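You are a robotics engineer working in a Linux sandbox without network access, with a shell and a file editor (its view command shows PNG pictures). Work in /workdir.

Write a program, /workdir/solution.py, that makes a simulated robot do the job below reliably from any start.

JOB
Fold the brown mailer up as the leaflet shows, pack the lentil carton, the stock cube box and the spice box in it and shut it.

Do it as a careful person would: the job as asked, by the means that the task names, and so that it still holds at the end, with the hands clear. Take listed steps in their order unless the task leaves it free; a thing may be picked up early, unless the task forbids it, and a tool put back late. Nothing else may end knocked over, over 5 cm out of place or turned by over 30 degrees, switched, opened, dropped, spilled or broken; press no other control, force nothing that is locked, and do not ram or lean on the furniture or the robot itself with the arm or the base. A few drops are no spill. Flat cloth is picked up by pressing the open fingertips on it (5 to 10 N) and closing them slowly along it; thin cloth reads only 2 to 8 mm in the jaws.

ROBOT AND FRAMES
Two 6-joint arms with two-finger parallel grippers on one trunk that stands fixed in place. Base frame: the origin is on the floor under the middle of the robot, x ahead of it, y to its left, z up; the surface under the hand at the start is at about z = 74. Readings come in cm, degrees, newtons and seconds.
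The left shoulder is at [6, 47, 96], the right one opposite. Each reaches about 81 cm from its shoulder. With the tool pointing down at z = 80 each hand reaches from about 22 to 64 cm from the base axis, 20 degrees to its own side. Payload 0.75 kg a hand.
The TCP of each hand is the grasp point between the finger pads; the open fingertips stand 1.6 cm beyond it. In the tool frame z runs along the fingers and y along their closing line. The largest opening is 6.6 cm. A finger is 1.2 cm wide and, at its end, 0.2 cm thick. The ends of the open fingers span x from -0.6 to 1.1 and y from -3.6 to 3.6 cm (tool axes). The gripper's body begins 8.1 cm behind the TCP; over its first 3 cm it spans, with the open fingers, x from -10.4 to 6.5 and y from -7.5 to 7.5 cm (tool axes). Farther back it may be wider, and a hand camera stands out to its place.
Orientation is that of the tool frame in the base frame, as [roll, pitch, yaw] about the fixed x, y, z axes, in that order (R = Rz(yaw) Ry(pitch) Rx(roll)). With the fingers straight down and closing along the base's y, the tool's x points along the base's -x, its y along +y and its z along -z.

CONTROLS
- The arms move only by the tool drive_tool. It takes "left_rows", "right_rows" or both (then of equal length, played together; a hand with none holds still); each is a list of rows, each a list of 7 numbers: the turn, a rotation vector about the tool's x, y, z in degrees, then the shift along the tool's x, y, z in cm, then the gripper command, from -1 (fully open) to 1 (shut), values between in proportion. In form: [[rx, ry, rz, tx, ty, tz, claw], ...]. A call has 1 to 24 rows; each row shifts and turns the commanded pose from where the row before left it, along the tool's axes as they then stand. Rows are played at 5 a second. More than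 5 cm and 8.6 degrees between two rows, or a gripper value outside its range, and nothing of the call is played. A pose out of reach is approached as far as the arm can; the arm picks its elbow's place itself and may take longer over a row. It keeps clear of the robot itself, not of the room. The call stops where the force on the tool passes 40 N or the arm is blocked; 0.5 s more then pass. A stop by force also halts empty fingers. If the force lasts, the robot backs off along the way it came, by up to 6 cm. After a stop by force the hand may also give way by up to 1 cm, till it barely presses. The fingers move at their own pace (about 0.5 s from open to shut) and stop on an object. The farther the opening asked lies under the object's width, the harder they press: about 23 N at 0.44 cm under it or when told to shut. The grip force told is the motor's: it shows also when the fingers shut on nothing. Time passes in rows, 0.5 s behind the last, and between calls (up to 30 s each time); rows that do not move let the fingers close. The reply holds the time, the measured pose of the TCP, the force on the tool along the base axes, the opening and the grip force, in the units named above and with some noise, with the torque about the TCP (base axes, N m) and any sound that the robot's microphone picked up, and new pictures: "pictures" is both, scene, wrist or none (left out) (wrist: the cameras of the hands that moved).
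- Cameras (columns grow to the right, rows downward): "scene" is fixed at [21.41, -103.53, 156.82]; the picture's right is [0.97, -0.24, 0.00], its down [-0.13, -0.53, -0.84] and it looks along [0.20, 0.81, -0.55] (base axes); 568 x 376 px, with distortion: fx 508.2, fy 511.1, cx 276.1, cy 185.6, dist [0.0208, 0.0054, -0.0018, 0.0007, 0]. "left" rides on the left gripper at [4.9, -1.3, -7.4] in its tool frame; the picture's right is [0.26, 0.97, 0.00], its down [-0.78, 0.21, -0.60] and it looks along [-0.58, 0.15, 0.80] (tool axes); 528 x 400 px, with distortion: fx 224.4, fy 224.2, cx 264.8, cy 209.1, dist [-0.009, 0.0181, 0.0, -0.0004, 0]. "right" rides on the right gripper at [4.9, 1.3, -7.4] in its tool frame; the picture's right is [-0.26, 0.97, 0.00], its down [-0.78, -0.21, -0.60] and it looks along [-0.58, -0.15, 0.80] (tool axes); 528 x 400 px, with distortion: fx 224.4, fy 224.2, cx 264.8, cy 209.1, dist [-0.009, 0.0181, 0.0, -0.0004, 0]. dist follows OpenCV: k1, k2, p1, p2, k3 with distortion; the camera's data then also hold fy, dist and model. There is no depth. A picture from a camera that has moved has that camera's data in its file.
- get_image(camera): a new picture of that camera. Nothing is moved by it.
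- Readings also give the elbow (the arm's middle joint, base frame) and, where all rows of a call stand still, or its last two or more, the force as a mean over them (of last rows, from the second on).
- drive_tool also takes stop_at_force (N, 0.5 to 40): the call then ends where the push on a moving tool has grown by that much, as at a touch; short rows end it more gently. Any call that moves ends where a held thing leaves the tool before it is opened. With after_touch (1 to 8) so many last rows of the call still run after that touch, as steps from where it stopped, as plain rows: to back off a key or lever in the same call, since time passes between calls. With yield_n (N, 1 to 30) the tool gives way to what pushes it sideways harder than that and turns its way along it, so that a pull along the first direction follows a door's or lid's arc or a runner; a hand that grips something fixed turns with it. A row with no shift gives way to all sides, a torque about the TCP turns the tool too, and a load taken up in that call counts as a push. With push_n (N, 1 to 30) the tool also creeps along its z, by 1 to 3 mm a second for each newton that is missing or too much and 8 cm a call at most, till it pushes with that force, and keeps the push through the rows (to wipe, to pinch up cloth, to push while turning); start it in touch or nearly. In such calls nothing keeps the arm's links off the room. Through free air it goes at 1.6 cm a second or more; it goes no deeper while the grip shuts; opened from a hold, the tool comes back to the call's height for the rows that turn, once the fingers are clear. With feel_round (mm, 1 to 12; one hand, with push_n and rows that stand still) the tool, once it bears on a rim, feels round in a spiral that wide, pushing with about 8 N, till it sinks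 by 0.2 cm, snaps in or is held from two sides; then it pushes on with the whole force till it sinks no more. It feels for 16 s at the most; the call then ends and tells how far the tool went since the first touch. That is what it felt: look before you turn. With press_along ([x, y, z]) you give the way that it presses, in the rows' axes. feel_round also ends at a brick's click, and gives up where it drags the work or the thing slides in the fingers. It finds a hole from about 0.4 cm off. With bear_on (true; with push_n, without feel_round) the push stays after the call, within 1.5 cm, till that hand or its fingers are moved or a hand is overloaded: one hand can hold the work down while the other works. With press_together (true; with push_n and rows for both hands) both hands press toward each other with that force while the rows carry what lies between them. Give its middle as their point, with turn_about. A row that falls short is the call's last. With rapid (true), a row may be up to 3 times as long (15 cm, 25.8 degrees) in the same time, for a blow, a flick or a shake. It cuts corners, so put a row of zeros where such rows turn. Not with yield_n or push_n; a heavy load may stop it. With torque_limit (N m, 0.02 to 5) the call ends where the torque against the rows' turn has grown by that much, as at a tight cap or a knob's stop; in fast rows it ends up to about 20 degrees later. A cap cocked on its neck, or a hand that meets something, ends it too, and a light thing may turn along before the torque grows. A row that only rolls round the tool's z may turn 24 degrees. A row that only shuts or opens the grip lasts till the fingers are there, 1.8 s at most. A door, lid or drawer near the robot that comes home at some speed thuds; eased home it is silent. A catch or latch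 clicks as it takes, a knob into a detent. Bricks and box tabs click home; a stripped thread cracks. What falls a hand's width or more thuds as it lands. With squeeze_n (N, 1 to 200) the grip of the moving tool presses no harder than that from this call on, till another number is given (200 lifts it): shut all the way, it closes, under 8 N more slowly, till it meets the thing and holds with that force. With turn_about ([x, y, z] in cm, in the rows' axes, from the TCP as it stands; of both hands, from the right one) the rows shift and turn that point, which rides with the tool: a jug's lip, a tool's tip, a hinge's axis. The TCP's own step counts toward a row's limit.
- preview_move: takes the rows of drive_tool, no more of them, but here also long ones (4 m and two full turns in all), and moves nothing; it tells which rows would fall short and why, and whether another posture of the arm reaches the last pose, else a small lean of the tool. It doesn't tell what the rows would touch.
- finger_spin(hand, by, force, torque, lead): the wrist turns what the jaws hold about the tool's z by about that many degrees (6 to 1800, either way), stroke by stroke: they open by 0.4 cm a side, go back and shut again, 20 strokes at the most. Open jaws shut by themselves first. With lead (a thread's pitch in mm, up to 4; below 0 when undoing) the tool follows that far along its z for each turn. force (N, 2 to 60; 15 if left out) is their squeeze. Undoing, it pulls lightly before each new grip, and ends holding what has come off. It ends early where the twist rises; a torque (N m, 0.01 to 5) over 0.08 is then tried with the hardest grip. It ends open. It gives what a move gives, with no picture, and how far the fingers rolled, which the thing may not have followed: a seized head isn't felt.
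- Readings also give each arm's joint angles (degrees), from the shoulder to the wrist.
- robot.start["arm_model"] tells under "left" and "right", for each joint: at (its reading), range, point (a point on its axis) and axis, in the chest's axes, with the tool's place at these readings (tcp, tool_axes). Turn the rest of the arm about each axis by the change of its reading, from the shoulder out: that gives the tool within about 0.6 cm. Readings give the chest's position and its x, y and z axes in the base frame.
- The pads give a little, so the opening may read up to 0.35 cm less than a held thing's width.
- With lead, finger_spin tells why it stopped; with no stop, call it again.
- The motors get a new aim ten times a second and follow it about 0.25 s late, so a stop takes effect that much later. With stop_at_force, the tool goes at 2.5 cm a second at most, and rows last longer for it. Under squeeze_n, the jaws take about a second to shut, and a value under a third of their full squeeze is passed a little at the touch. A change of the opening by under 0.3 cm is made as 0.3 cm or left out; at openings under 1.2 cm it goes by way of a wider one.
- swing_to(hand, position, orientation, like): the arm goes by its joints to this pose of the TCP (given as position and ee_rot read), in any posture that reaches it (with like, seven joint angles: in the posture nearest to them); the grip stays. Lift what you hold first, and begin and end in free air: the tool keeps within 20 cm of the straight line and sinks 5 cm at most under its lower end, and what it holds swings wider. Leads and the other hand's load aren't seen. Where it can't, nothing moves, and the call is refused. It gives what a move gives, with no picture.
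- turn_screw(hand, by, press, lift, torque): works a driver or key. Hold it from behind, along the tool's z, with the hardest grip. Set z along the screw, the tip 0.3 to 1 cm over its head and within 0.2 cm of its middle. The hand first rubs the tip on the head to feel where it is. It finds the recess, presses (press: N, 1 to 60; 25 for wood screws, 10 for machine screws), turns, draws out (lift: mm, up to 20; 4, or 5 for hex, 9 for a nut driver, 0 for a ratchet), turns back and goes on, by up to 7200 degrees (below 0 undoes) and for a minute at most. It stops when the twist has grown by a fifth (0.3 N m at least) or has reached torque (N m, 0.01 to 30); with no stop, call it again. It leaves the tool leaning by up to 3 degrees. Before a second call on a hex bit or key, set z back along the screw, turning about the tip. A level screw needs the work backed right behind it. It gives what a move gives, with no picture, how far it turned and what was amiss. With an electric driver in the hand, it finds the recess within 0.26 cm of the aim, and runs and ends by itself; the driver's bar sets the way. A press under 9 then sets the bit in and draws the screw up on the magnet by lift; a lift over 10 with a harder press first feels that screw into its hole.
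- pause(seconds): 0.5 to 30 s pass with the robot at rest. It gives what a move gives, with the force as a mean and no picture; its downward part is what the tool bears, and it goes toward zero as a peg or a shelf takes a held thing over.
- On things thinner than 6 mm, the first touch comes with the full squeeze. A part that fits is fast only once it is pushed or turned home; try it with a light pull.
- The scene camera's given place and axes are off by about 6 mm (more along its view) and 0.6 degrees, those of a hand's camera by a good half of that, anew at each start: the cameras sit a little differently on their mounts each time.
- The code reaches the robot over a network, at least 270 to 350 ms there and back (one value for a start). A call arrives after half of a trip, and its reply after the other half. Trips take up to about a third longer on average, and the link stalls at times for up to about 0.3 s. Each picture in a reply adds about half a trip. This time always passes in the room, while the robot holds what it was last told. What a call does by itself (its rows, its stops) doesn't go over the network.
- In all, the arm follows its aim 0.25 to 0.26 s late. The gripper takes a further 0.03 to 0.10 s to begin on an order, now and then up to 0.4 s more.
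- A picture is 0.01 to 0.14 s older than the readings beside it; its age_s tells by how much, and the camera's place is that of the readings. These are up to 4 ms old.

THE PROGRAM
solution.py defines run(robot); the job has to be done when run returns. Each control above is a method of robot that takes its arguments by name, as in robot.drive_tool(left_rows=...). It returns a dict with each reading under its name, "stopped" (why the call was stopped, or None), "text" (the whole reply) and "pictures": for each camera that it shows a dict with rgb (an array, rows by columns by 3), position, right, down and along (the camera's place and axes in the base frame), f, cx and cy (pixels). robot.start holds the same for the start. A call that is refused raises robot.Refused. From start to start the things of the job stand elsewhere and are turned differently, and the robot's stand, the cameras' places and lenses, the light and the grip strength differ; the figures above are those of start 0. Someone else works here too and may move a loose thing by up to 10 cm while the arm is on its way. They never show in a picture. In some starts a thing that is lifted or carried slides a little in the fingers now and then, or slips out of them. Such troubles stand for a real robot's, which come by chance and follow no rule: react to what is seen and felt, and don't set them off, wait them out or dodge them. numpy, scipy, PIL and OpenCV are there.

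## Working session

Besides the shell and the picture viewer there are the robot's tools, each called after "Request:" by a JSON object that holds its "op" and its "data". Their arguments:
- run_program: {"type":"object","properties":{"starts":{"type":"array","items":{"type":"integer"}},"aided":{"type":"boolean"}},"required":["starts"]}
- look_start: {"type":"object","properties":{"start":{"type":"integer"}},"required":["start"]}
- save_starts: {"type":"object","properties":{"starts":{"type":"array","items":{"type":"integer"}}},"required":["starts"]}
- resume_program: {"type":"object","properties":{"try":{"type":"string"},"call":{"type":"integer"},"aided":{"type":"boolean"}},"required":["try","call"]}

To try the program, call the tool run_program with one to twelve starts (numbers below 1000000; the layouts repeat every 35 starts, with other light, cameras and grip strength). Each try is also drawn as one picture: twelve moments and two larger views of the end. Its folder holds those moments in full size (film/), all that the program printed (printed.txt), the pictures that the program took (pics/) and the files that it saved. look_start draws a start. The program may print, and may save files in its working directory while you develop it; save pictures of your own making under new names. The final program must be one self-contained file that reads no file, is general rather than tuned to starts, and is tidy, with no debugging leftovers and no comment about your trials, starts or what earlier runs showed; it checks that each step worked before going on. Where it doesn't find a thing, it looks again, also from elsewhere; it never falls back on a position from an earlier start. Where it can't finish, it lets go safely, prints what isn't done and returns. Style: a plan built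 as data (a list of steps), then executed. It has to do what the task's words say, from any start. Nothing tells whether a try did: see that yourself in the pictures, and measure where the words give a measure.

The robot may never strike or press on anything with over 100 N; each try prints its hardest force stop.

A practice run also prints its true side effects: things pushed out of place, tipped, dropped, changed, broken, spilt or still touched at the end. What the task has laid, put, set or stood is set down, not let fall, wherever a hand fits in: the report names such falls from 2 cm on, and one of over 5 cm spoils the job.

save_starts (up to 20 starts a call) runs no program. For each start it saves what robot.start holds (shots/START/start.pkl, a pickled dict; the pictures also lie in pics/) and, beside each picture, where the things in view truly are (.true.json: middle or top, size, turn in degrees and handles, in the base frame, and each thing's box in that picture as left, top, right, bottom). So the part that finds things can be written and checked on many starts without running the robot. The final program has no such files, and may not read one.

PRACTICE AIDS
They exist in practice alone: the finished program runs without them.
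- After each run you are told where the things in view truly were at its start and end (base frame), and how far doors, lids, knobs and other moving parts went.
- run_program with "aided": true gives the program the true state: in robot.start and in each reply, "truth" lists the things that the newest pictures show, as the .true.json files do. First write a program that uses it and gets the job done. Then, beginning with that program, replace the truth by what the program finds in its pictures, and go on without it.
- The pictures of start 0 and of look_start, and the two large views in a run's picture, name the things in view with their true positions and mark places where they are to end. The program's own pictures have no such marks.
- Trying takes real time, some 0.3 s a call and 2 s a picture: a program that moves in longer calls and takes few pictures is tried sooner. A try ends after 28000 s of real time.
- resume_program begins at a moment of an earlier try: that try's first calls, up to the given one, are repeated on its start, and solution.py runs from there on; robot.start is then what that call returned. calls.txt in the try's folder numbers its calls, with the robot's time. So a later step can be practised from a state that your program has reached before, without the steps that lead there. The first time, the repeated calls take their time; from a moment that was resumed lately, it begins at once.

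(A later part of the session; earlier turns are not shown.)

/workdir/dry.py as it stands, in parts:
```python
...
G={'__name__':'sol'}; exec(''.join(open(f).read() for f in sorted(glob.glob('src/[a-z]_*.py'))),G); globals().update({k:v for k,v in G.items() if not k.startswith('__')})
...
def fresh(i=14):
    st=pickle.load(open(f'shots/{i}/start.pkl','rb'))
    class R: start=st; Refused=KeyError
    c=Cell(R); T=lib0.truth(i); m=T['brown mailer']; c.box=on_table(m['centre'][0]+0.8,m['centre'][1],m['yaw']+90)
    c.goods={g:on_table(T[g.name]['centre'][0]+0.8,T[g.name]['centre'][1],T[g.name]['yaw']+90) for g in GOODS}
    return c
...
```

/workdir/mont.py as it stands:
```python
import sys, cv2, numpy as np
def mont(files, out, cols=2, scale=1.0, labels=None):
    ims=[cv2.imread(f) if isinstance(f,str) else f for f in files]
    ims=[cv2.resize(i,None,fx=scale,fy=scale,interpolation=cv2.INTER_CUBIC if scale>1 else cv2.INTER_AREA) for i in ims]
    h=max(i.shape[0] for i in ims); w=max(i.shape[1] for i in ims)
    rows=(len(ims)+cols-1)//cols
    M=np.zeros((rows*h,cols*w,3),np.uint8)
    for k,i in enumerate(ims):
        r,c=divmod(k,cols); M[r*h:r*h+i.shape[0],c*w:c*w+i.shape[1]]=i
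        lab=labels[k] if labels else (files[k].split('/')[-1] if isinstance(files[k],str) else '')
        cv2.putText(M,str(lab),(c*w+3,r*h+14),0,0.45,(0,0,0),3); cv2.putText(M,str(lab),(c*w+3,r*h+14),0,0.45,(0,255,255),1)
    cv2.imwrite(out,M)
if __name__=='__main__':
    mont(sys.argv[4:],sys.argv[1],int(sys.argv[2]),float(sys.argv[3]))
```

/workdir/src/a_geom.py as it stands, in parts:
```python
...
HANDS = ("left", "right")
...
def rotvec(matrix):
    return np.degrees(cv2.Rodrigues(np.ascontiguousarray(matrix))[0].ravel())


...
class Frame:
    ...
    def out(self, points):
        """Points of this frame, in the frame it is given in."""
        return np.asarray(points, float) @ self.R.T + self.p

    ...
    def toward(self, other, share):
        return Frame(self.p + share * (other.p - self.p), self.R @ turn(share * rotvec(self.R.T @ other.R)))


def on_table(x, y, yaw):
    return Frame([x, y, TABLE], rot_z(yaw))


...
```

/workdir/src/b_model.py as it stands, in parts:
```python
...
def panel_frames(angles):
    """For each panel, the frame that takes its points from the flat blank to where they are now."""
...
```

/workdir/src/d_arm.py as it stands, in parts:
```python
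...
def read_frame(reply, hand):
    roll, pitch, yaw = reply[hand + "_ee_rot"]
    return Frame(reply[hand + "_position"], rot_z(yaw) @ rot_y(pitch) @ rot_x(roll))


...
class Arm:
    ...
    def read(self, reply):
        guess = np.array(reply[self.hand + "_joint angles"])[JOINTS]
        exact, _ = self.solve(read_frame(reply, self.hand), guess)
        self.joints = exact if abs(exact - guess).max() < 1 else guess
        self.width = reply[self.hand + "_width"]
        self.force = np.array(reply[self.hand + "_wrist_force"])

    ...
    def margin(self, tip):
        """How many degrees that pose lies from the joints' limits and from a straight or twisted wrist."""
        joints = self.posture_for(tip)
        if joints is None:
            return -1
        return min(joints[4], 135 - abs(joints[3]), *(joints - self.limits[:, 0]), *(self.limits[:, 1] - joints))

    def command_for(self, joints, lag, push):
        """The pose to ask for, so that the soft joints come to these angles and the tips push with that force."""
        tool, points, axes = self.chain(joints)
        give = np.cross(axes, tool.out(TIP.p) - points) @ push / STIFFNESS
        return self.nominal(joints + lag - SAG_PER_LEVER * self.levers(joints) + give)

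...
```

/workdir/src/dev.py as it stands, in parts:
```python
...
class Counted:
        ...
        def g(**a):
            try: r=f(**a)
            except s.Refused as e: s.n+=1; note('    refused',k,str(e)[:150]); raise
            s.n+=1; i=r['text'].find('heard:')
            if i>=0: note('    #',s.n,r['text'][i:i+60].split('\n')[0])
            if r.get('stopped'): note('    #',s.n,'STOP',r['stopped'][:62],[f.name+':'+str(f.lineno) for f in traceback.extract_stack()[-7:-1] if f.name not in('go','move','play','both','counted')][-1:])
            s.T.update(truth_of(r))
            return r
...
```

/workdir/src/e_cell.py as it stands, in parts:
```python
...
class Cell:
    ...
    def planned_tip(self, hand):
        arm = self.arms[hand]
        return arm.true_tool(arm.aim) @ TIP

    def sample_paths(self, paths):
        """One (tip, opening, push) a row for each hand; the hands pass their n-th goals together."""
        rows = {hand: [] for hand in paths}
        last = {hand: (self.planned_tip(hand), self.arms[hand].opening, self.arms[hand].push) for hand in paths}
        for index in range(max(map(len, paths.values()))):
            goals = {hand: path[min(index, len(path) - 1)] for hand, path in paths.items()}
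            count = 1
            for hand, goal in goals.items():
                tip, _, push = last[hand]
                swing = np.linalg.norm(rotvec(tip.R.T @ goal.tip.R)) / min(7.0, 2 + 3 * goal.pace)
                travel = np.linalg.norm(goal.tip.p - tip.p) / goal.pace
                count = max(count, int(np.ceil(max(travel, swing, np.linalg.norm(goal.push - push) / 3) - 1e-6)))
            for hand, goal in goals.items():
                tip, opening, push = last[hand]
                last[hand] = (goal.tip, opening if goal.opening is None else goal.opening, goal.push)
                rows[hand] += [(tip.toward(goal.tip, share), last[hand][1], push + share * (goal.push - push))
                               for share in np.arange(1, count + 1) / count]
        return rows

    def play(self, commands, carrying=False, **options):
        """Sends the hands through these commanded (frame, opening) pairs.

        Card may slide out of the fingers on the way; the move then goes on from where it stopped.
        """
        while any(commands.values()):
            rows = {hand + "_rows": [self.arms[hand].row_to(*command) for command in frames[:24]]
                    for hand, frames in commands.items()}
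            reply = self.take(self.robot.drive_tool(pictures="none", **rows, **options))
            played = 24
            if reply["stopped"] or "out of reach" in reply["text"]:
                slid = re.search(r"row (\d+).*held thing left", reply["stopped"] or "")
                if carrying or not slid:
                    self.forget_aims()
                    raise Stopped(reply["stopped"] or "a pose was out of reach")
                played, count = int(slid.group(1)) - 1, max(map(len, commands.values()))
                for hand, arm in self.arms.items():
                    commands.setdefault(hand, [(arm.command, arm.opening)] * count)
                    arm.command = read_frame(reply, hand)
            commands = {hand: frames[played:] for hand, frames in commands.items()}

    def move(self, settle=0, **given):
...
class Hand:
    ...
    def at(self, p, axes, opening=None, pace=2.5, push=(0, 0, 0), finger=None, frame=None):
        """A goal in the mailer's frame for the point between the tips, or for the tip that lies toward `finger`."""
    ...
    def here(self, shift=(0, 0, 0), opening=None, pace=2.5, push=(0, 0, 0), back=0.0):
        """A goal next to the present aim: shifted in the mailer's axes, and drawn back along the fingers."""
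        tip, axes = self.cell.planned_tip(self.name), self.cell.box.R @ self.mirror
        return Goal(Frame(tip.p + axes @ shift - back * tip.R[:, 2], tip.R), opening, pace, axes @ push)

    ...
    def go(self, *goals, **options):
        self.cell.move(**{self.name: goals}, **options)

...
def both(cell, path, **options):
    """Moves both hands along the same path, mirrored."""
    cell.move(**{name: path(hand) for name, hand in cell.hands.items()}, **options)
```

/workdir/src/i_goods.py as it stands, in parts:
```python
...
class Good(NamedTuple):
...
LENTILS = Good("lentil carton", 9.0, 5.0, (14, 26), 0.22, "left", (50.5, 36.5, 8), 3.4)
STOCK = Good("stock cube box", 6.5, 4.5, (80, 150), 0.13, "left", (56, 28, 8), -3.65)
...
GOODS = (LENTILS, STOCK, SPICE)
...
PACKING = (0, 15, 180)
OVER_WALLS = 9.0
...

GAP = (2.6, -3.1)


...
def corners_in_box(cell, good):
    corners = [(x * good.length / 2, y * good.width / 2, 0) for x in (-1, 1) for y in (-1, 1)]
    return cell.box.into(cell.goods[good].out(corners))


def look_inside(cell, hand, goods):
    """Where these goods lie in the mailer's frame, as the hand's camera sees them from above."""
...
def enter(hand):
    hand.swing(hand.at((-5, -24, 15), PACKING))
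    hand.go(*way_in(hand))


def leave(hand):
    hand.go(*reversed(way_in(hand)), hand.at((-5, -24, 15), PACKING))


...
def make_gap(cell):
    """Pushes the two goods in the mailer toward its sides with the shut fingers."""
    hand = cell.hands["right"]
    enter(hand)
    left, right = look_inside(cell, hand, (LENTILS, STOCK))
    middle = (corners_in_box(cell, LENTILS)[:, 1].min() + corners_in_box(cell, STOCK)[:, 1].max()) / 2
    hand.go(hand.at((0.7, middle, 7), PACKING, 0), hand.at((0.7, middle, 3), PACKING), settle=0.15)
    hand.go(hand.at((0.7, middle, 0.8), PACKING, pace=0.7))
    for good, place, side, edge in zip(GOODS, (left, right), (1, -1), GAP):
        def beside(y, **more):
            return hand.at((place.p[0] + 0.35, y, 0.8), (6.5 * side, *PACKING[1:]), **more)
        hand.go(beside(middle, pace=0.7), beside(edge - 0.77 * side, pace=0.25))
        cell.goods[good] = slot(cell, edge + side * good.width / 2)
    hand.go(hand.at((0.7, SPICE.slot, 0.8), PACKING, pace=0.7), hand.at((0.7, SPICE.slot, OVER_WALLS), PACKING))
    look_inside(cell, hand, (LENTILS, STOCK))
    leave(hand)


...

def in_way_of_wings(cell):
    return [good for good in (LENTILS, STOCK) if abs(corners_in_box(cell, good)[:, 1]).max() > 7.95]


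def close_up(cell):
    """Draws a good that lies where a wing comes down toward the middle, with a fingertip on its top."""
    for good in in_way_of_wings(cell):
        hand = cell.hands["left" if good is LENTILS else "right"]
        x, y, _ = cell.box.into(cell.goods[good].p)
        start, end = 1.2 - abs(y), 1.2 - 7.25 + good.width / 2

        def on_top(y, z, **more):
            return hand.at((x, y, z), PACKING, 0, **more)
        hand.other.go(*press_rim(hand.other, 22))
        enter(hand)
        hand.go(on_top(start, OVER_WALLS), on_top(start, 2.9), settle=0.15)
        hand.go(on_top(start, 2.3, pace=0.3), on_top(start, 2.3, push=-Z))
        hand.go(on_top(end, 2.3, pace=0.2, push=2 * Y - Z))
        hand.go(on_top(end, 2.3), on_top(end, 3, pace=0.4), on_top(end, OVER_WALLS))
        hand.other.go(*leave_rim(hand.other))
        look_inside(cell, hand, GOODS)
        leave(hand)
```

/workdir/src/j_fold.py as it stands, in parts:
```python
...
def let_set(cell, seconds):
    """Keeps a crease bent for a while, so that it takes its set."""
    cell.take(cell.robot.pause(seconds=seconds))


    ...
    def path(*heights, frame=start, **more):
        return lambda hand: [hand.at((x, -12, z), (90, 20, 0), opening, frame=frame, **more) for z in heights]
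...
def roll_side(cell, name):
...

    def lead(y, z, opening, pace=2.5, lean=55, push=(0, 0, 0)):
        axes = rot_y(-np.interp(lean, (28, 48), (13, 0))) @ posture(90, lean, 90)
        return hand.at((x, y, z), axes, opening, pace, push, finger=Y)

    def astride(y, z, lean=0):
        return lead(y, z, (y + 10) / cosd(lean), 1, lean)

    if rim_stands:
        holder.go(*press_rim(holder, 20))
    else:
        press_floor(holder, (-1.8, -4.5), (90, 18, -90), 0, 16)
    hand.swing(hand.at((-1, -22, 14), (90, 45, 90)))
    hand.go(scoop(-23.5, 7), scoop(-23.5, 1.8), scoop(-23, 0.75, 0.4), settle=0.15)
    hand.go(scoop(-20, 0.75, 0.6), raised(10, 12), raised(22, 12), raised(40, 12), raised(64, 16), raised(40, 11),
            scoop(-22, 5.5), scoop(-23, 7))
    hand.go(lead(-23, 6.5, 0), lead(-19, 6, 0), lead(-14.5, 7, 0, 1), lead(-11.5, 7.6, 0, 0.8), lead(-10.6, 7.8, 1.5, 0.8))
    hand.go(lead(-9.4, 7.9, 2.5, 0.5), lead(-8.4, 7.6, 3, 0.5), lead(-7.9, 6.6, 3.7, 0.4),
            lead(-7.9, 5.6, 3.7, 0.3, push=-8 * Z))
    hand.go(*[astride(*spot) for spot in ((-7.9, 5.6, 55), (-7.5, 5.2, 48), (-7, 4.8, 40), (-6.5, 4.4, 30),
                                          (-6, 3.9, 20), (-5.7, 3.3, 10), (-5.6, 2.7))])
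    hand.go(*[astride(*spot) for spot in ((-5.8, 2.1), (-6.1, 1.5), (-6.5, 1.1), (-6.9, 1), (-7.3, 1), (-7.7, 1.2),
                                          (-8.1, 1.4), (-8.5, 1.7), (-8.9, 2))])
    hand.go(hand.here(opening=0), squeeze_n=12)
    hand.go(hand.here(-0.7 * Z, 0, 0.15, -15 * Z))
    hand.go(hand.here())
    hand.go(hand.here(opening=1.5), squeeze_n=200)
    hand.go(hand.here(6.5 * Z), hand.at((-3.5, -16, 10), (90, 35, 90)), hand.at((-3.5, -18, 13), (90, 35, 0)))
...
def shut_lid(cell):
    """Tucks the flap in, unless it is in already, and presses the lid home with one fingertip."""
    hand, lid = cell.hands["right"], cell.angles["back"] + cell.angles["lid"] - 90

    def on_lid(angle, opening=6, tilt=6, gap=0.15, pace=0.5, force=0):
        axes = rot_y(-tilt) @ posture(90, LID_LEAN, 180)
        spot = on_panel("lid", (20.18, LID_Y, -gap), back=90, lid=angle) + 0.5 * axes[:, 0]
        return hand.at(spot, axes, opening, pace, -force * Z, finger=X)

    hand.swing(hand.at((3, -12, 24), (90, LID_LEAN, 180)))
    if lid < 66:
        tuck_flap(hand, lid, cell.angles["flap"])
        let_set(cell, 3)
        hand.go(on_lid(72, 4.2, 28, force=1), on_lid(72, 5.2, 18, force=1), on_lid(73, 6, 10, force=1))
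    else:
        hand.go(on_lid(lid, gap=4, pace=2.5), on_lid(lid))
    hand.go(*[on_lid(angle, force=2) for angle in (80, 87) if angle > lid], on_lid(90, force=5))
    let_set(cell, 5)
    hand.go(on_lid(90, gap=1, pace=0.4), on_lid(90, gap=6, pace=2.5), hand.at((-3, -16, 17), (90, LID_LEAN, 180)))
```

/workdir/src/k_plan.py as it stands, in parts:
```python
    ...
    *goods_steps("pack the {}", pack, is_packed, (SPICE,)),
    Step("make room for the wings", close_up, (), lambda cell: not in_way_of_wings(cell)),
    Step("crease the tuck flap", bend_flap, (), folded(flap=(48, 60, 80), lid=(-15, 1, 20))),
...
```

```bash
cd /workdir && cat dry.py sum.py last.sh; sed -n 1,60p view.py; ls runs | tail -12; nproc; free -g
```

```text
"""kinematic dry run of the whole plan: python3 dry.py layout [v]"""
import glob,pickle,sys,traceback,numpy as np,lib0
G={'__name__':'sol'}; exec(''.join(open(f).read() for f in sorted(glob.glob('src/[a-z]_*.py'))),G); globals().update({k:v for k,v in G.items() if not k.startswith('__')})
from scipy.spatial import cKDTree
np.set_printoptions(linewidth=200,suppress=True,precision=1)
def boxpts(x,y,z,d=0.8):
    g=np.stack(np.meshgrid(*[np.linspace(a,b,int(abs(b-a)/d)+2) for a,b in (x,y,z)],indexing='ij'),-1)
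    m=np.ones(g.shape[:3],bool); m[1:-1,1:-1,1:-1]=False; return g[m]
BODY={h:dict(rail=boxpts((-3.2,3.2),(-7.5,7.5),(-8.1,-12.5),1.3),cam=boxpts((3.2,6.5),(-SIDE[h]*1.3-2.3,-SIDE[h]*1.3+2.3),(-7,-11),1.3),stalk=boxpts((-10.4,-3),(-1.2,1.2),(-8.1,-11),1.3),wrist=boxpts((-3.2,3.2),(-3.2,3.2),(-12.5,-24),2)) for h in HANDS}
def gripper(hand,w):
    sh=[(x,f*(w/2+y),1.68-d) for f in (-1,1) for d in np.arange(0,8.1,1) for x in (-0.1-0.34*d,0.9+0.21*d) for y in (0.09*d,0.42*d)]
    return dict(finger=np.array(sh),**BODY[hand])
_g=np.stack(np.meshgrid(np.arange(-12,29,0.6),np.arange(-22.4,22.5,0.6)),-1).reshape(-1,2)
PP={n:np.c_[_g[in_panel(n,_g)],np.full(in_panel(n,_g).sum(),0.15)] for n in PANELS}
def card(box,angles): fr=panel_frames(angles); return box.out(np.concatenate([fr[n].out(PP[n]) for n in PANELS]))
def cyl(p,x,y,r,h): return np.hypot(np.maximum(np.hypot(p[:,0]-x,p[:,1]-y)-r,0),np.maximum(p[:,2]-TABLE-h,0)).min()
def good_gap(p,good,place):
    q=abs(place.into(p)-(0,0,0.9))-(good.length/2,good.width/2,0.9); return np.linalg.norm(np.maximum(q,0),axis=1).min()
def fresh(i=14):
    st=pickle.load(open(f'shots/{i}/start.pkl','rb'))
    class R: start=st; Refused=KeyError
    c=Cell(R); T=lib0.truth(i); m=T['brown mailer']; c.box=on_table(m['centre'][0]+0.8,m['centre'][1],m['yaw']+90)
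    c.goods={g:on_table(T[g.name]['centre'][0]+0.8,T[g.name]['centre'][1],T[g.name]['yaw']+90) for g in GOODS}
    return c
LOW=[]
def dry(i,verbose=False,steps=range(1,99),limit=1.5):
    cell=fresh(i); worst={}; ctx={}
    def keep(k,d,lim=limit):
        if d<worst.get(k,(lim,))[0]: worst[k]=(d,[f.lineno for f in traceback.extract_stack() if f.filename=='<string>' and f.name not in('go','move','play','both','swing','lift_off')][-1:])
    def test(h,j,w,swing=False):
        a=cell.arms[h]; tool=a.nominal(j); m=np.minimum(j-a.limits[:,0],a.limits[:,1]-j); keep(f'{h[0]}.j{m.argmin()+1}',m.min(),5)
        if not swing: keep(f'{h[0]}.sing',abs(j[4]),8)
        o=cell.arms['left' if h=='right' else 'right']; op=o.nominal(o.joints).out(np.concatenate(list(gripper(o.hand,o.opening).values()))); P=gripper(h,w)
        if np.linalg.norm(o.nominal(o.joints).p-tool.p)<30: keep('hands',cKDTree(op).query(tool.out(np.concatenate(list(P.values()))))[0].min(),2.5)
        for k,p in P.items():
            p=tool.out(p); n=f'{h[0]}.{k}'+('~' if swing else '')
            if k!='finger' or swing: keep(n+'-table',p[:,2].min()-TABLE,1); keep(n+'-card',ctx['tree'].query(p)[0].min(),limit if swing else 0.8)
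            if ctx.get('n',0) in range(4,19): LOW.append(p[p[:,2]<TABLE+5])
            keep(n+'-platform',np.maximum(p[:,0]-17.5,p[:,2]-85).min(),1); keep(n+'-marble',min(cyl(p,40.8,-37,8,3),cyl(p,40.8,-37,3.5,9))); keep(n+'-hub',cyl(p,26.8,-36,5,6)); keep(n+'-cover',cyl(p,35.8,57,10,11))
            for g,pl in cell.goods.items():
                if g not in ctx['args'] or k!='finger': keep(n+'-'+g.name[:5],good_gap(p,g,pl),limit if k!='finger' else 0.6)
    def play(commands,**o):
        for h,fr in commands.items():
            a=cell.arms[h]
            for j,(_,w) in list(zip(ctx[h],fr))[::2]+[(a.aim,fr[-1])]: a.joints=j; a.opening=w; test(h,j,w)
            a.width=a.opening if a.opening>0 else next((g.width for g in ctx['args'] if g in GOODS),6.0)
            if verbose: print('   ',h[0],len(fr),a.aim.round().astype(int),cell.box.into(a.tip.p))
    for h,a in cell.arms.items():
        def cf(j,lag,push,h=h,a=a): ctx.setdefault(h,[]).append(j); return a.nominal(j)
        a.command_for=cf
    move=cell.move
    def mv(**k): ctx['left']=[];ctx['right']=[]; move(**k)
    def swing_to(hand,like,**k):
        a=cell.arms[hand]; j0,j1=a.joints,np.delete(like,2)
        for s in np.linspace(0,1,12): test(hand,j0+s*(j1-j0),a.opening,True)
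        a.joints=j1
        if verbose: print('    swing',hand[0],j1.round().astype(int))
        return dict(stopped=None,text='')
    cell.robot.swing_to=swing_to; cell.play=play; cell.move=mv; cell.settle=lambda *a:None; cell.picture=lambda *a:None
    def look(cell,expected=None):
        cell.angles.update(expected or {}); ctx['tree']=cKDTree(card(cell.box,cell.angles))
        for h in cell.hands.values(): make_ready(h)
    G['look']=look; G['find_good']=lambda c,g:c.goods[g]; G['fit_good']=lambda c,p,g,guess:(guess,1)
    ctx['args']=(); look(cell); worst.clear()
    for n,step in enumerate(PLAN):
        if n not in steps: continue
        ctx['n']=n; ctx['args']=step.arguments; before=cell.box
        try: step.action(cell,*step.arguments); ok=step.check(cell)
        except Failed as e: ok=f'FAILED {e} {[f.lineno for f in traceback.extract_tb(sys.exc_info()[2])][1:3]}'
        if step.action in (drag_blank,slide_box):
            for s in np.linspace(0,1,6):
                p=card(before.toward(cell.box,s),cell.angles); LOW.append(p[p[:,2]<TABLE+3]); keep('card-marble',cyl(p,40.8,-37,8,3)); keep('card-hub',cyl(p,26.8,-36,5,6))
                for g,pl in cell.goods.items(): keep('card-'+g.name[:5],good_gap(p,g,pl),3)
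        if worst or ok is not True and ok is not np.True_ or verbose: print(i,n,step.words[:24],'' if ok is True or ok is np.True_ else ok,' '.join(f'{k}:{d:.1f}{l}' for k,(d,l) in worst.items()))
        worst.clear()
    return cell
if __name__=='__main__': dry(int(sys.argv[1]),len(sys.argv)>2)
# sum.py [count | first-last] : one compact block per run
import sys,glob,re
a=sys.argv[1] if len(sys.argv)>1 else '1'; R=sorted(glob.glob('runs/*'))
R=[r for r in R if int(a.split('-')[0])<=int(r[5:8])<=int(a.split('-')[1])] if '-' in a else R[-int(a):]
for r in R:
    try: T=open(r+'/dev.txt').read().split('\n')
    except OSError: print(r,'no dev'); continue
    out=[]; step=None; steps={}
    for l in T:
        m=re.match(r'(\d+) .* #(\d+)$',l)
        if m: step=int(m[1]); steps[step]=[]; continue
        if step is not None: steps[step].append(l)
    errs=[max(abs(float(x)) for x in m.split()) for l in T if l.startswith(('  look','  inside')) for m in re.findall(r'err \[([^\]]*)\]',l)]
    qs=[float(m.split(',')[-1]) for l in T if l.startswith('  look') for m in re.findall(r'q\[([^\]]+)\]',l)]
    for n,L in steps.items():
        tries=sum(l=='  try' for l in L); looks=[l for l in L if l.startswith('  look')]; s=''
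        want={5:'Ri',6:'Rfe',7:'Li',8:'Lbe',9:'B',11:'F',12:'R.e',13:'L.e',14:'[FB]',15:'L[ti]',17:'R[ti]',25:'flap',26:'Lw',27:'Rw',28:'lid|flap'}.get(n)
        if want: s='>'.join(','.join(x.split('/')[-1] for x in re.findall(r' (?:%s)=([-\d/]+)'%want,l)) for l in looks)
        clicks=sum(l.count('click') for l in L if 'heard' in l); other=[l.split('heard:')[1].strip()[:20] for l in L if 'heard' in l and 'click' not in l]
        ins=[l for l in L if l.startswith('  inside')]
        if ins and n>=22: s+=' '.join(re.findall(r'[a-z]{2} -?[\d.]+\.\.-?[\d.]+',ins[-1]))
        fails=[l[10:60] for l in L if l.startswith('  FAILED')]
        if s or tries>1 or clicks or other or fails: out.append(f"{n}{'x%d'%tries if tries>1 else ''}:{s}{'c'*clicks}"+''.join(f' !{o}' for o in other+fails))
    print(r[5:],'|',[l for l in T if l][-1][:150],f'| err {max(errs,default=0)} q {min(qs,default=0)}'); print('   ',' '.join(out))
#!/bin/bash
cd /workdir; d=$(ls -d runs/* | tail -${2:-1}); for x in $d; do echo "== $x"; cat $x/dev.txt | cut -c1-${1:-200}; done
# view.py run [tagprefix[:cam]...] : montage of logged pictures; -o draws the estimated model
import sys,pickle,glob,numpy as np,cv2
from mont import mont
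from dry import *
args=[a for a in sys.argv[1:] if a[0]!='-']
d=sorted(glob.glob("runs/*"))[-1] if args[0]=="last" else glob.glob("runs/%03d_start%s"%(int(args[0].split(".")[0]),args[0].split(".")[1] if "." in args[0] else "*"))[0]
L=pickle.load(open(d+'/log.pkl','rb')); sel=args[1:]; ims=[];labs=[]
def match(s,l):
    if s[0]=='#': a,_,b=s[1:].partition('-'); return int(a)<=l['n']<=int(b or a)
    t,_,c=s.partition(':'); return (l['tag']==t or not t.isdigit() and l['tag'].startswith(t)) and l['cam'].startswith(c)
L=[l for l in L if not sel or any(match(s,l) for s in sel)]
W=420 if len(L)>4 else 640
if len(L)>12: W=320
for l in L:
    rgb=cv2.imdecode(l['data']['rgb'],1); pic=Picture({**l['data'],'rgb':rgb},Frame(*l['frame'])); im=np.ascontiguousarray(rgb[...,::-1]); o=np.zeros(2); S=W/528
    box=Frame(*l['result'][:2]) if 'result' in l else Frame(*l['box']) if l['box'] else on_table(35,0,0)
    if l['cam']=='scene' and '-f' not in sys.argv:
        r=int(pic.focal[0]*26/np.linalg.norm(pic.frame.p-box.p)); c=pic.project(box.out((2,0,7))).astype(int); o=np.maximum(c-(r,int(r*0.757)),0); im=im[o[1]:o[1]+int(2*r*0.757),o[0]:o[0]+2*r]; S=W/(2*r)
    im=cv2.resize(im,None,fx=S,fy=S,interpolation=cv2.INTER_CUBIC); im=(255*(im/255.)**0.75).astype(np.uint8)
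    if '-o' in sys.argv:
        for rim in np.split(pic.project(mailer_rims(box,l['result'][2] if 'result' in l else l['angles'])),RIM_ENDS): cv2.polylines(im,[((rim-o+0.5)*S).astype(np.int32)],True,(255,0,0),1)
    can=np.zeros((int(W*0.757),W,3),np.uint8); h,w=min(im.shape[0],can.shape[0]),min(im.shape[1],W); can[:h,:w]=im[:h,:w]
    ims.append(can); labs.append(f"{l['tag']}:{l['cam'][0]} #{l['n']}")
mont(ims,'v/a.png',1290//W,1.0,labs); print(d,len(ims))
055_start14
056_start14
057_start14
058_start14
059_start14
060_start14
061_start14
062_start0
062_start1
062_start14
062_start2
063_start1
2
               total        used        free      shared  buff/cache   available
Mem:               3           0           3           0           0           3
Swap:              0           0           0
```

View /workdir/start0/pics/000_scene.png

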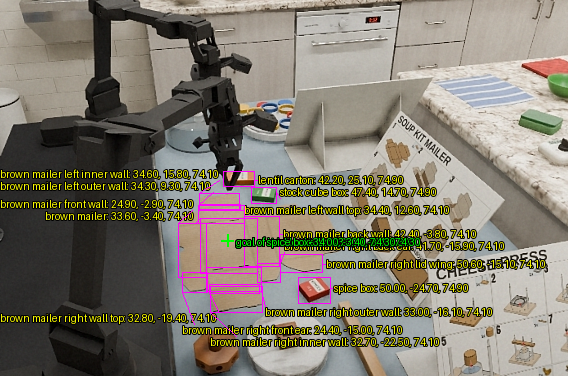

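```bash
cd /workdir && cat runs/063_start1/dev.txt | cut -c1-230; python3 sum.py 62-62; sed -n '/^15 /,/^16 /p' runs/062_start1/dev.txt | cut -c1-200;  sed -n '/^15 /,/^19 /p' runs/062_start14/dev.txt | cut -c1-200; sed -n '/^15 /,/^19 /p' runs/062_start0/dev.txt | cut -c1-200
```

```text
15 roll the left side in #331
  try
   [roll1445] [ 0.2 -0.2] -0.8 t0 Lfe=95 | r [-1.8 -4.5  1. ] e[-0.   0.  -0.1] w0.0 F[-2. -3.  2.]
   [roll1445] [ 0.1 -0.2] -0.8 t0 Lfe=95 | r [-1.6 -4.4  0.3] e[ 0.2  0.1 -0.1] w0.0 F[ 1.  2. 12.]
   [roll1447] [ 0.1 -0.3] -0.8 t0 Lfe=95 | l [-0.1 21.6  2.8] e[-0.1  0.   0. ] w5.0 F[-4.  1.  4.] r [-1.7 -4.4  0.3] e[ 0.1  0.1 -0.1] w0.0 F[ 2.  2. 13.]
   [roll1448] [ 0.1 -0.3] -0.8 t0 Lfe=95 Lo=23 | l [-0.1 21.4  9. ] e[-0.1 -0.2 -0.1] w5.0 F[ 6. -1. -5.] r [-1.7 -4.4  0.3] e[ 0.1  0.1 -0.1] w0.0 F[ 2.  2. 12.]
   [roll1450] [ 0.1 -0.3] -0.8 t0 Lfe=95 Lo=77 Lt=5 Li=25 | l [-3.2 11.3  7. ] e[ 0.1  0.2 -0.2] w1.5 F[-4.  4.  3.] r [-1.7 -4.5  0.3] e[ 0.1  0.  -0.1] w0.0 F[ 2.  2. 13.]
   [roll1451] [ 0.1 -0.3] -0.8 t0 Lfe=95 Lo=84 Lt=79 Li=44 | l [-3.3  9.   4. ] e[ 0.  -0.  -0.1] w3.57 F[-3.  1.  9.] r [-1.7 -4.5  0.3] e[ 0.1  0.  -0.2] w0.0 F[ 2.  3. 12.]
   [roll1453] [ 0.1 -0.3] -0.8 t0 Lfe=91 Lo=88 Lt=97 Li=39 | l [-3.3  7.7  2.7] e[-0.  -0.1  0. ] w4.28 F[-4.  7.  4.] r [-1.7 -4.5  0.3] e[ 0.1  0.  -0.1] w0.0 F[ 0.  3. 12.]
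    # 356 STOP stopped in row 9 (left hand): the held thing left the tool; th ['roll_side:1455']
   [roll1455] [-0.1 -0. ] -0.3 t0 Lfe=90 Lo=90 Lt=78 Li=101 | l [-3.   9.4  2.5] e[ 0.3 -0.   0.5] w1.05 F[ 4. -6. -4.] r [-1.7 -4.4  0.3] e[ 0.1  0.1 -0.1] w0.0 F[ 3.  3. 10.]
   [roll1457] [-0.1 -0. ] -0.3 t0 Lfe=90 Lo=90 Lt=79 Li=101 | l [-3.   9.4  2.5] e[ 0.3 -0.   0.5] w0.88 F[ 2. -3.  0.] r [-1.8 -4.4  0.3] e[ 0.   0.1 -0.1] w0.0 F[4. 4. 9.]
    # 363 heard: click, click
   [roll1458] [ 0.  -0.1] -0.3 t0 Lfe=90 Lo=90 Lt=80 Li=100 | l [-2.9  9.4  1.9] e[ 0.4 -0.   0.6] w0.92 F[-0.  1. 15.] r [-1.7 -4.4  0.3] e[ 0.1  0.1 -0.1] w0.0 F[3. 4. 7.]
   [roll1459] [ 0.  -0.1] -0.3 t0 Lfe=90 Lo=90 Lt=80 Li=100 | l [-2.9  9.4  1.8] e[ 0.4 -0.   0.5] w0.88 F[-1.  0.  6.] r [-1.7 -4.4  0.3] e[ 0.1  0.1 -0.1] w0.0 F[3. 4. 7.]
   [roll1460] [ 0.  -0.1] -0.3 t0 Lfe=90 Lo=90 Lt=80 Li=99 | l [-3.   9.4  1.7] e[ 0.3 -0.1  0.4] w1.5 F[-0.  2.  1.] r [-1.7 -4.4  0.3] e[ 0.1  0.1 -0.1] w0.0 F[3. 2. 7.]
   [roll1461] [ 0.  -0.1] -0.3 t0 Lfe=90 Lo=90 Lt=80 Li=99 | l [-3.2 17.9 13.6] e[ 0.3 -0.1  0.6] w1.5 F[ 6. -3. -3.] r [-1.7 -4.4  0.3] e[ 0.1  0.1 -0.1] w0.0 F[3. 2. 7.]
   [roll1465] [-0.1 -0. ] -0.3 t0 Lfe=90 Lo=90 Lt=80 Li=99 | r [ -1.5 -18.3  13.1] e[0.3 0.2 0.7] w0.0 F[ 8.  6. -3.]
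  look [41.3  4.2] 5.6 q[0.83] err [ 0. -0.] -0.3 Lfe=80/90 Lo=89/90 Lt=101/80 Li=85/99
end #384
done
062_start0 | FAILED at 28 shut the lid: it does not look right | err 0.2 q 0.71
    4x3: 5:17 6:17 7:17 8:16 9:82 10x2: 11:84 12:92,94 13:96,95 14:85,88 15:82,98cc 17:82,97cc !stopped in row 7 (right hand): the force on the to 21x2: !stopped in row 5 (left hand): the held thing left  22x2:le 2.2..7.3 st -7.6..-3.1 23:sp -2.6..1.9 25:60 26:97 27x2:24>95 28x3:78,99>79,99>81,98
062_start1 | FAILED at 15 roll the left side in: stopped in row 10 (left hand): the force on the tool passed its limit at 40 N (the readings are from after the sto | err 0.1 q 0.79
    3x2: !the spice box is no longer where it was 5:15 6:17 7x2:0>18 8:16 9:82 10x2: 11:84 12:92,93 13:93,93 14:88,89 15x3:31,71>31,71>31,71 !stopped in row 10 (left hand): the force on the to !stopped in row 10 (left hand): the force on the to
062_start14 | FAILED at 28 shut the lid: it does not look right | err 0.1 q 0.7
    4x4: 5:16 6:17 7:16 8:18 9:83 10x2: 11:83 12:94,94 13:96,94 14:85,89 15:79,100 16:cc 17:77,102 !stopped in row 6 (right hand): the force on the to 18:cc 22x2:le 2.1..7.3 st -7.8..-3.3 23:sp -2.8..1.8 25x2:60>60 26:94 27:96 28x3:79,99>79,99>79,98
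062_start2 | FAILED at 13 fold the left ears in: the left hand cannot reach [28.7 18.7 75.6] | err 0.1 q 0.78
    4x2: 5:17 6:18 7:15 8:17 9:78 10x3: 11:84 12:93,94 13x3:-15,94>-15,94>-15,94 !the left hand cannot reach [28.8 18.7 75.7] !the left hand cannot reach [28.9 18.8 75.6] !the left hand cannot reach [28.7 18.7 75.6]
15 roll the left side in #331
  try
    # 343 STOP stopped in row 9 (left hand): the held thing left the tool; the commanded pose is now the measured one ['counted:1808', 'roll_side:1455']
  look [41.3  4.4] 5.8 q[0.81] err [ 0.  -0.1] -0.0 Lfe=83/89 Lo=63/52 Lt=36/31 Li=87/71
  try
    # 373 STOP stopped in row 10 (left hand): the force on the tool passed its limit at 40 N (the readings are from after the ['counted:1808', 'roll_side:1451']
  FAILED: stopped in row 10 (left hand): the force on the tool passed its limit at 40 N (the readings are from
   [fail] [-0.  -0.1] 0.1 t0 Lfe=103 Lbe=105 Lo=58 Li=82 Rfe=92 | l [-2.5  8.5  7.5] e[0. 0. 0.] w3.64 F[-1.  2.  4.] r [-1.7 -4.5  0.4] e[0. 0. 0.] w0.0 F[-2. -4.  2.]
  look [41.2  4.2] 5.7 q[0.87] err [-0.  -0.1] -0.2 Lfe=82/93 Lo=52/51 Lt=35/31 Li=90/71
  try
    # 400 STOP stopped in row 10 (left hand): the force on the tool passed its limit at 40 N (the readings are from after the ['counted:1808', 'roll_side:1451']
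  FAILED: stopped in row 10 (left hand): the force on the tool passed its limit at 40 N (the readings are from
   [fail] [-0.  -0.1] -0.3 t0 Lfe=107 Lbe=108 Lo=57 Lt=38 Li=82 Rfe=92 | l [-2.6  8.6  7.5] e[0. 0. 0.] w3.64 F[-2.  2.  4.] r [-1.8 -4.5  0.3] e[0. 0. 0.] w0.0 F[-4. -5.  3.]
  look [41.3  4.3] 5.7 q[0.79] err [-0. -0.] -0.2 Lfe=82/93 Lo=51/50 Lt=54/31 Li=138/71
FAILED at 15 roll the left side in: stopped in row 10 (left hand): the force on the tool passed its limit at 40 N (the readings are from after the stop); the commanded pose is now the measured one
15 roll the left side in #334
  try
  look [41.9  4. ] 4.9 q[0.81] err [-0.1  0. ] 0.2 Lfe=80/90 Lo=88/90 Lt=98/79 Li=89/100
16 slide the box to the left #361
  try
    # 363 heard: click, click
  look [41.6 10.6] 0.7 q[0.77] err [-0.1 -0. ] -0.1 Lt=98/81 Li=89/98
17 roll the right side in #372
  try
    # 381 STOP stopped in row 9 (right hand): the held thing left the tool; the commanded pose is now the measured one ['counted:1808', 'roll_side:1455']
    # 387 STOP stopped in row 6 (right hand): the force on the tool passed its limit at 40 N (the readings are from after the ['counted:1808', 'roll_side:1461']
  FAILED: stopped in row 6 (right hand): the force on the tool passed its limit at 40 N (the readings are from
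   [fail] [-1.1 -0.9] -0.2 t7 Lt=95 Li=85 Rfe=90 Ro=90 Rt=77 Ri=102 | l [-4.   7.6  5.6] e[0. 0. 0.] w0.0 F[-2. -1.  1.] r [-5.1 -9.8  4.5] e[0. 0. 0.] w1.44 F[-0. -3. -1.]
  look [40.1 10.7] 2.1 q[0.7] err [-0.1 -0. ] 0.2 Rfe=98/90 Ro=88/90 Rt=97/77 Ri=92/102
18 press the sides home #403
  try
    # 404 heard: click, click
  look [40.  10.8] 2.5 q[0.74] err [-0. -0.] 0.3 Lo=89/90 Ro=87/90 Ri=92/86
19 slide the box between the hands #412
15 roll the left side in #340
  try
    # 354 heard: click, click
  look [41.5  4.1] 6.0 q[0.83] err [-0.  -0.1] -0.1 Lfe=81/90 Lo=89/90 Lt=102/82 Li=85/98 Rfe=78/92
16 slide the box to the left #365
  try
  look [41.7 10.5] 1.0 q[0.74] err [-0.1 -0.2] -0.0 Lt=102/84 Li=85/96 Rfe=78/92
17 roll the right side in #381
  try
    # 392 heard: click, click
    # 395 STOP stopped in row 7 (right hand): the force on the tool passed its limit at 40 N (the readings are from after the ['counted:1808', 'roll_side:1461']
  FAILED: stopped in row 7 (right hand): the force on the tool passed its limit at 40 N (the readings are from
   [fail] [-1.7 -2.2] -1.1 t9 Lbe=90 Lt=95 Rfe=90 Ro=90 Rt=81 Ri=98 | l [-4.7  6.8  5.7] e[0. 0. 0.] w0.0 F[-0. -3.  2.] r [ -5.7 -11.    4.3] e[0. 0. 0.] w1.81 F[-4. -5. -4.]
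    # 400 STOP stopped in row 4 (right hand): the held thing left the tool; the commanded pose is now the measured one ['back_off:1795', 'back_off:1667']
  look [39.4  9.4] 1.4 q[0.76] err [-0.  -0.1] -0.3 Lt=102/95 Rfe=78/90 Ro=86/90 Rt=70/82 Ri=121/97
18 press the sides home #412
  try
  look [39.4  9.5] 1.8 q[0.76] err [-0.1 -0.2] 0.1 Lo=88/90 Lt=102/95 Rfe=79/90 Ro=86/90 Rt=69/93 Ri=122/86
19 slide the box between the hands #421
```

```bash
cd /workdir && cp -r src old/src_$(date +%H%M) && python3 - <<'EOF'
import re
p='src/e_cell.py'; s=open(p).read()
old=s[s.index('    def sample_paths(self, paths):'):s.index('    def play(self')]
new='''    def sample_paths(self, paths):
        """One (tip, opening, push) a row for each hand.

        The hands pass their n-th goals together, and wait at sharp corners, which the trailing arm would cut.
        """
        rows = {hand: [] for hand in paths}
        last = {hand: (self.planned_tip(hand), self.arms[hand].opening, self.arms[hand].push) for hand in paths}
        speeds = np.zeros((len(paths), 3))
        for index in range(max(map(len, paths.values()))):
            goals = {hand: path[min(index, len(path) - 1)] for hand, path in paths.items()}
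            count = 1
            for hand, goal in goals.items():
                tip, _, push = last[hand]
                swing = np.linalg.norm(rotvec(tip.R.T @ goal.tip.R)) / min(7.0, 2 + 3 * goal.pace)
                travel = np.linalg.norm(goal.tip.p - tip.p) / goal.pace
                count = max(count, int(np.ceil(max(travel, swing, np.linalg.norm(goal.push - push) / 3) - 1e-6)))
            before, speeds = speeds, np.array([goal.tip.p - last[hand][0].p for hand, goal in goals.items()]) / count
            jolt = np.minimum(np.linalg.norm(speeds - before, axis=1), 1.4 * np.linalg.norm(before, axis=1)).max()
            for hand, goal in goals.items():
                tip, opening, push = last[hand]
                rows[hand] += [last[hand]] * int(jolt / 1.3)
                last[hand] = (goal.tip, opening if goal.opening is None else goal.opening, goal.push)
                rows[hand] += [(tip.toward(goal.tip, share), last[hand][1], push + share * (goal.push - push))
                               for share in np.arange(1, count + 1) / count]
        return rows

'''
s=s.replace(old,new)
s=s.replace('''                for hand, arm in self.arms.items():
                    commands.setdefault(hand, [(arm.command, arm.opening)] * count)
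                    arm.command = read_frame(reply, hand)
''','''                for hand, arm in self.arms.items():
                    moved = hand in commands
                    commands.setdefault(hand, [(arm.command, arm.opening)] * count)
                    arm.command = arm.command_for(arm.joints, 0, np.zeros(3)) if moved else read_frame(reply, hand)
''')
open(p,'w').write(s)

p='src/i_goods.py'; s=open(p).read()
old=s[s.index('def in_way_of_wings(cell):'):]
new='''def close_up(cell):
    """Pushes the outer goods in from the side walls, where the wings come down; each hand stands astride its wall."""
    edges = {"left": corners_in_box(cell, LENTILS)[:, 1].max(), "right": -corners_in_box(cell, STOCK)[:, 1].min()}

    def astride(hand, z, y=None, pace=2.5):
        return hand.at((0.7, -(y or edges[hand.name] / 2 + 4.6), z), PACKING, 5, pace, finger=Y)
    for hand in cell.hands.values():
        hand.swing(hand.at(*OUTSIDE))
    both(cell, lambda hand: [astride(hand, OVER_WALLS, 7.9), astride(hand, 4.5, 7.9), astride(hand, 2.9)], settle=0.12)
    both(cell, lambda hand: [astride(hand, 0.9, pace=0.4), astride(hand, 0.9, 7.75, 0.15)], settle=0.1)
    both(cell, lambda hand: [astride(hand, 2.9, 8.1, 0.5), astride(hand, OVER_WALLS, 8.1), hand.at(*OUTSIDE)])
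    enter(cell.hands["right"])
    look_inside(cell, cell.hands["right"], GOODS)
    leave(cell.hands["right"])


def is_closed_up(cell):
    return all(abs(corners_in_box(cell, good)[:, 1]).max() < 7.5 for good in GOODS)

'''
s=s.replace(old,new)
s=s.replace("GAP = (2.6, -3.1)\n","GAP = (2.7, -3.2)\nOUTSIDE = ((-5, -24, 15), PACKING)\n")
s=s.replace("hand.at((-5, -24, 15), PACKING)","hand.at(*OUTSIDE)")
s=s.replace("beside(edge - 0.77 * side, pace=0.25))","beside(edge - 0.77 * side, pace=0.25), settle=0.1)")
open(p,'w').write(s)

p='src/k_plan.py'; s=open(p).read()
s=s.replace("lambda cell: not in_way_of_wings(cell)","is_closed_up")
open(p,'w').write(s)

p='src/j_fold.py'; s=open(p).read()
old=s[s.index("    hand.go(*[astride(*spot) for spot in ((-7.9, 5.6, 55)"):s.index("    if rim_stands:\n        holder.go(*leave_rim")]
new='''    let_set(cell, 5)
    hand.go(*[astride(*spot) for spot in ((-7.9, 5.6, 55), (-7.5, 5.2, 48), (-7, 4.8, 40), (-6.5, 4.4, 30),
                                          (-6, 3.9, 20), (-5.7, 3.3, 10), (-5.6, 2.7))])
    let_set(cell, 3)
    clicks = cell.clicks
    hand.go(*[astride(*spot) for spot in ((-5.8, 2.1), (-6.1, 1.5), (-6.5, 1.1), (-6.9, 1), (-7.3, 1), (-7.7, 1.2),
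                                          (-8.1, 1.4), (-8.5, 1.7))])
    for _ in range(3):
        hand.go(astride(-8.5, 2)._replace(pace=0.3))
        hand.go(hand.here(opening=0), squeeze_n=12)
        hand.go(hand.here(-0.7 * Z, 0, 0.15, -15 * Z))
        hand.go(hand.here())
        hand.go(hand.here(opening=1.5), squeeze_n=200)
        if cell.clicks >= clicks + 2:
            break
    hand.go(hand.here(opening=2.5), hand.here(7.5 * Z, pace=1.5))
    hand.go(hand.at((-3.5, -16, 11), (90, 35, 90)), hand.at((-3.5, -18, 13), (90, 35, 0)))
'''
s=s.replace(old,new)
open(p,'w').write(s)

p='dry.py'; s=open(p).read()
s=s.replace("G['look']=look;","G['let_set']=lambda *a:None; G['rough_fit']=lambda p,b,*a:(b,); G['fine_fit']=lambda p,b,*a:(b,0,1); G['look']=look;")
open(p,'w').write(s)
EOF
time python3 dry.py 14
```

```text
14 8 lift the left back ear  l.j2:4.0[1350]
14 9 raise the back wall  l.j6:4.8[1380] l.cam-card:0.1[1389]
14 10 slide the blank outward  l.rail-card:0.1[1324] l.wrist-card:0.6[1322] l.stalk-card:0.1[1322] r.rail-card:0.1[1322]
14 11 raise the front wall  r.cam-card:0.3[1387] r.stalk-card:0.3[1387]
14 12 fold the right ears in  r.cam-spice:0.7[1406] r.rail-card:0.5[1406]
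14 13 fold the left ears in  l.cam-stock:0.9[1406] l.rail-card:0.4[1406]
14 15 roll the left side in  l.rail-lenti:1.4[1453] l.stalk-card:0.3[1460] hands:0.8[1460]
14 17 roll the right side in  r.stalk-card:0.2[1460]
14 22 make room between them  r.finger-lenti:0.0[1239] r.finger-stock:0.0[1239]
14 23 pack the spice box  r.finger-lenti:0.2[1133] r.finger-stock:0.2[1133]
14 24 make room for the wings False l.finger-lenti:0.0[1259] r.finger-stock:0.0[1259]
14 26 fold the left wing in  r.finger-spice:0.0[1538] hands:2.4[1541]
14 27 fold the right wing in  l.finger-spice:0.0[1538] hands:2.4[1541]
14 28 shut the lid  r.rail-card:0.1[1593] r.cam-card:0.6[1571]
real	0m7.374s
user	0m7.451s
sys	0m0.048s
```

```bash
cd /workdir && sed -i 's/hand.go(astride(-8.5, 2)._replace(pace=0.3))/hand.go(lead(-8.5, 2, 1.9, 0.3, 0))/' src/j_fold.py && grep -n "^11 \|^12 \|^13 \|^10 \|^4 " -A6 runs/062_start2/dev.txt | cut -c1-170 | head -50; grep -h -A3 "^12 " runs/06[0-3]*/dev.txt | grep look | cut -c1-80
cat > t14.py <<'EOF'
from dry import *
c=fresh(14)
for name in HANDS:
  hand=c.hands[name]
  for place in ((41.3,4.7,7),(40,5,8),(42,4,2),(43,3,-3),(39.5,5.5,10)):
    c.box=on_table(*place); out=[]
    for lean in (54,45,38,30):
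        ms=[]
        for wall,s,headings in (("back", 1, (100, 88, 72, 64)), ("front", -1, (85, 90, 102, 114))):
            ear=f"right {wall} ear"
            def behind(angle, gap=0.3, out=4.0):
                spot = panel_frames({wall: 83, ear: angle})[ear].out((s * 8.5, -9.5 - out, -gap))
                return hand.at(spot, (np.interp(angle, (0, 90, 140, 170), headings), lean, 0), 0)
            ms.append([int(hand.arm.margin(g.tip)) for g in (behind(-25,1.6,7),behind(-25,1.3),behind(0),behind(45),behind(90),behind(166))])
        out.append(f'{lean}:{ms}')
    print(name,place,*out)
EOF
python3 t14.py
```

```text
22:4 slide the blank between the hands #93
23-  try
24-  look [32.1  0.6] 17.1 q[0.86] err [0.  0.1] 0.1
25-  try
26-  look [33.4  1.2] 15.9 q[0.92] err [ 0.1 -0. ] 0.1
27-5 lift the right side's edge #119
28-  try
--
42:10 slide the blank outward #198
43-  try
44-  look [40.6  4.4] 10.7 q[0.85] err [ 0.1 -0. ] 0.1
45-  try
46-  look [41.6  4.4] 6.4 q[0.85] err [ 0. -0.] 0.0
47-  try
48-  look [41.8  4.2] 4.7 q[0.84] err [ 0. -0.] -0.0
49:11 raise the front wall #241
50-  try
51-  look [41.1  4.7] 7.3 q[0.81] err [-0.1  0. ] -0.1 F=84 Lfe=-15/-15 Rfe=-7/-8
52:12 fold the right ears in #263
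53-  try
54-  look [41.2  4.6] 7.3 q[0.81] err [-0.1  0.1] -0.1 Rfe=119/93 Rbe=91/94
55:13 fold the left ears in #283
56-  try
57-  FAILED: the left hand cannot reach [28.8 18.7 75.7]
58-   [fail] [0.1 0. ] 0.1 t0 Lbe=94 Rfe=93 | l [ 3.  17.1  8.8] e[ 0.   0.1 -0.2] w0.0 F[ 6. -2. -4.] r [-1.4 -3.8  0.5] e[0.1 0.2 0. ] w3.61 F[-2. -3. 14.]
59-  look [41.2  4.7] 7.3 q[0.83] err [-0.  0.] -0.2 Lfe=-15/-15 Lbe=93/94 Rfe=119/93
60-  try
61-  FAILED: the left hand cannot reach [28.9 18.8 75.6]
  look [41.6  3.8] 4.7 q[0.73] err [-0.1 -0.1] 0.1 Rfe=79/92 Rbe=92/94
  look [41.4  4.3] 6.2 q[0.84] err [ 0.  -0.1] -0.3 Rfe=95/92 Rbe=92/93
  look [41.8  3.7] 3.7 q[0.7] err [-0.1 -0. ] 0.0 Rfe=98/94 Rbe=92/94
  look [41.2  4.6] 7.3 q[0.81] err [-0.1  0.1] -0.1 Rfe=119/93 Rbe=91/94
left (41.3, 4.7, 7) 54:[[22, 23, 27, 31, 30, -5], [-1, 4, 8, 16, 23, 30]] 45:[[25, 26, 30, 35, 34, 16], [8, 11, 20, 30, 34, 33]] 38:[[27, 27, 31, 36, 30, 12], [17, 24, 25, 27, 28, 34]] 30:[[28, 28, 33, 36, 30, 18], [17, 17, 19, 23, 26, 36]]
left (40, 5, 8) 54:[[24, 25, 29, 30, 26, -10], [-1, 0, 4, 12, 19, 31]] 45:[[27, 28, 32, 36, 33, 7], [2, 5, 14, 26, 33, 34]] 38:[[29, 30, 34, 35, 29, 11], [10, 16, 24, 26, 27, 36]] 30:[[31, 31, 35, 33, 28, 16], [16, 15, 17, 21, 24, 37]]
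left (42, 4, 2) 54:[[17, 18, 22, 28, 30, 9], [5, 10, 14, 23, 30, 27]] 45:[[20, 21, 25, 31, 33, 19], [16, 22, 27, 37, 37, 30]] 38:[[21, 23, 27, 32, 34, 17], [28, 26, 28, 31, 33, 32]] 30:[[23, 23, 28, 33, 35, 23], [21, 21, 24, 28, 31, 33]]
left (43, 3, -3) 54:[[10, 12, 17, 23, 26, 23], [12, 17, 22, 30, 30, 23]] 45:[[13, 15, 20, 26, 29, 23], [24, 30, 35, 36, 33, 26]] 38:[[14, 16, 21, 28, 30, 23], [31, 30, 32, 36, 35, 28]] 30:[[16, 17, 22, 28, 30, 28], [26, 26, 29, 34, 35, 30]]
left (39.5, 5.5, 10) 54:[[26, 27, 30, 27, 23, -16], [-1, -1, 2, 9, 16, 31]] 45:[[30, 30, 34, 38, 32, -1], [-4, -1, 8, 22, 31, 36]] 38:[[31, 32, 36, 34, 27, 9], [2, 8, 19, 25, 25, 37]] 30:[[33, 33, 37, 31, 25, 14], [14, 13, 16, 19, 22, 35]]
right (41.3, 4.7, 7) 54:[[2, 4, 11, 18, 22, 22], [19, 25, 29, 29, 26, 17]] 45:[[5, 7, 13, 21, 23, 22], [33, 34, 35, 32, 28, 20]] 38:[[6, 8, 14, 22, 24, 22], [29, 29, 31, 33, 29, 21]] 30:[[6, 8, 15, 22, 24, 20], [26, 27, 30, 33, 29, 22]]
right (40, 5, 8) 54:[[4, 6, 12, 19, 22, 23], [18, 24, 28, 30, 27, 18]] 45:[[6, 8, 14, 21, 24, 21], [32, 34, 35, 32, 29, 21]] 38:[[7, 9, 15, 22, 25, 23], [29, 28, 31, 34, 30, 22]] 30:[[8, 9, 16, 23, 25, 21], [25, 27, 30, 34, 30, 23]]
right (42, 4, 2) 54:[[9, 10, 15, 22, 24, 20], [15, 20, 25, 31, 28, 20]] 45:[[11, 12, 17, 24, 26, 18], [29, 31, 32, 34, 30, 22]] 38:[[12, 13, 19, 25, 26, 21], [25, 25, 27, 31, 31, 23]] 30:[[12, 13, 19, 25, 26, 22], [22, 23, 26, 32, 31, 24]]
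right (43, 3, -3) 54:[[13, 14, 19, 24, 26, 8], [9, 11, 18, 29, 30, 21]] 45:[[15, 16, 21, 26, 28, 14], [19, 24, 29, 31, 32, 24]] 38:[[17, 17, 22, 27, 29, 18], [22, 21, 24, 28, 30, 25]] 30:[[17, 17, 22, 27, 28, 24], [18, 20, 22, 28, 32, 25]]
right (39.5, 5.5, 10) 54:[[1, 3, 10, 18, 21, 22], [20, 25, 30, 29, 26, 17]] 45:[[4, 6, 13, 20, 23, 23], [34, 35, 35, 32, 28, 20]] 38:[[5, 7, 14, 21, 24, 22], [30, 30, 32, 33, 29, 21]] 30:[[5, 7, 14, 22, 24, 20], [27, 28, 31, 33, 29, 22]]
```

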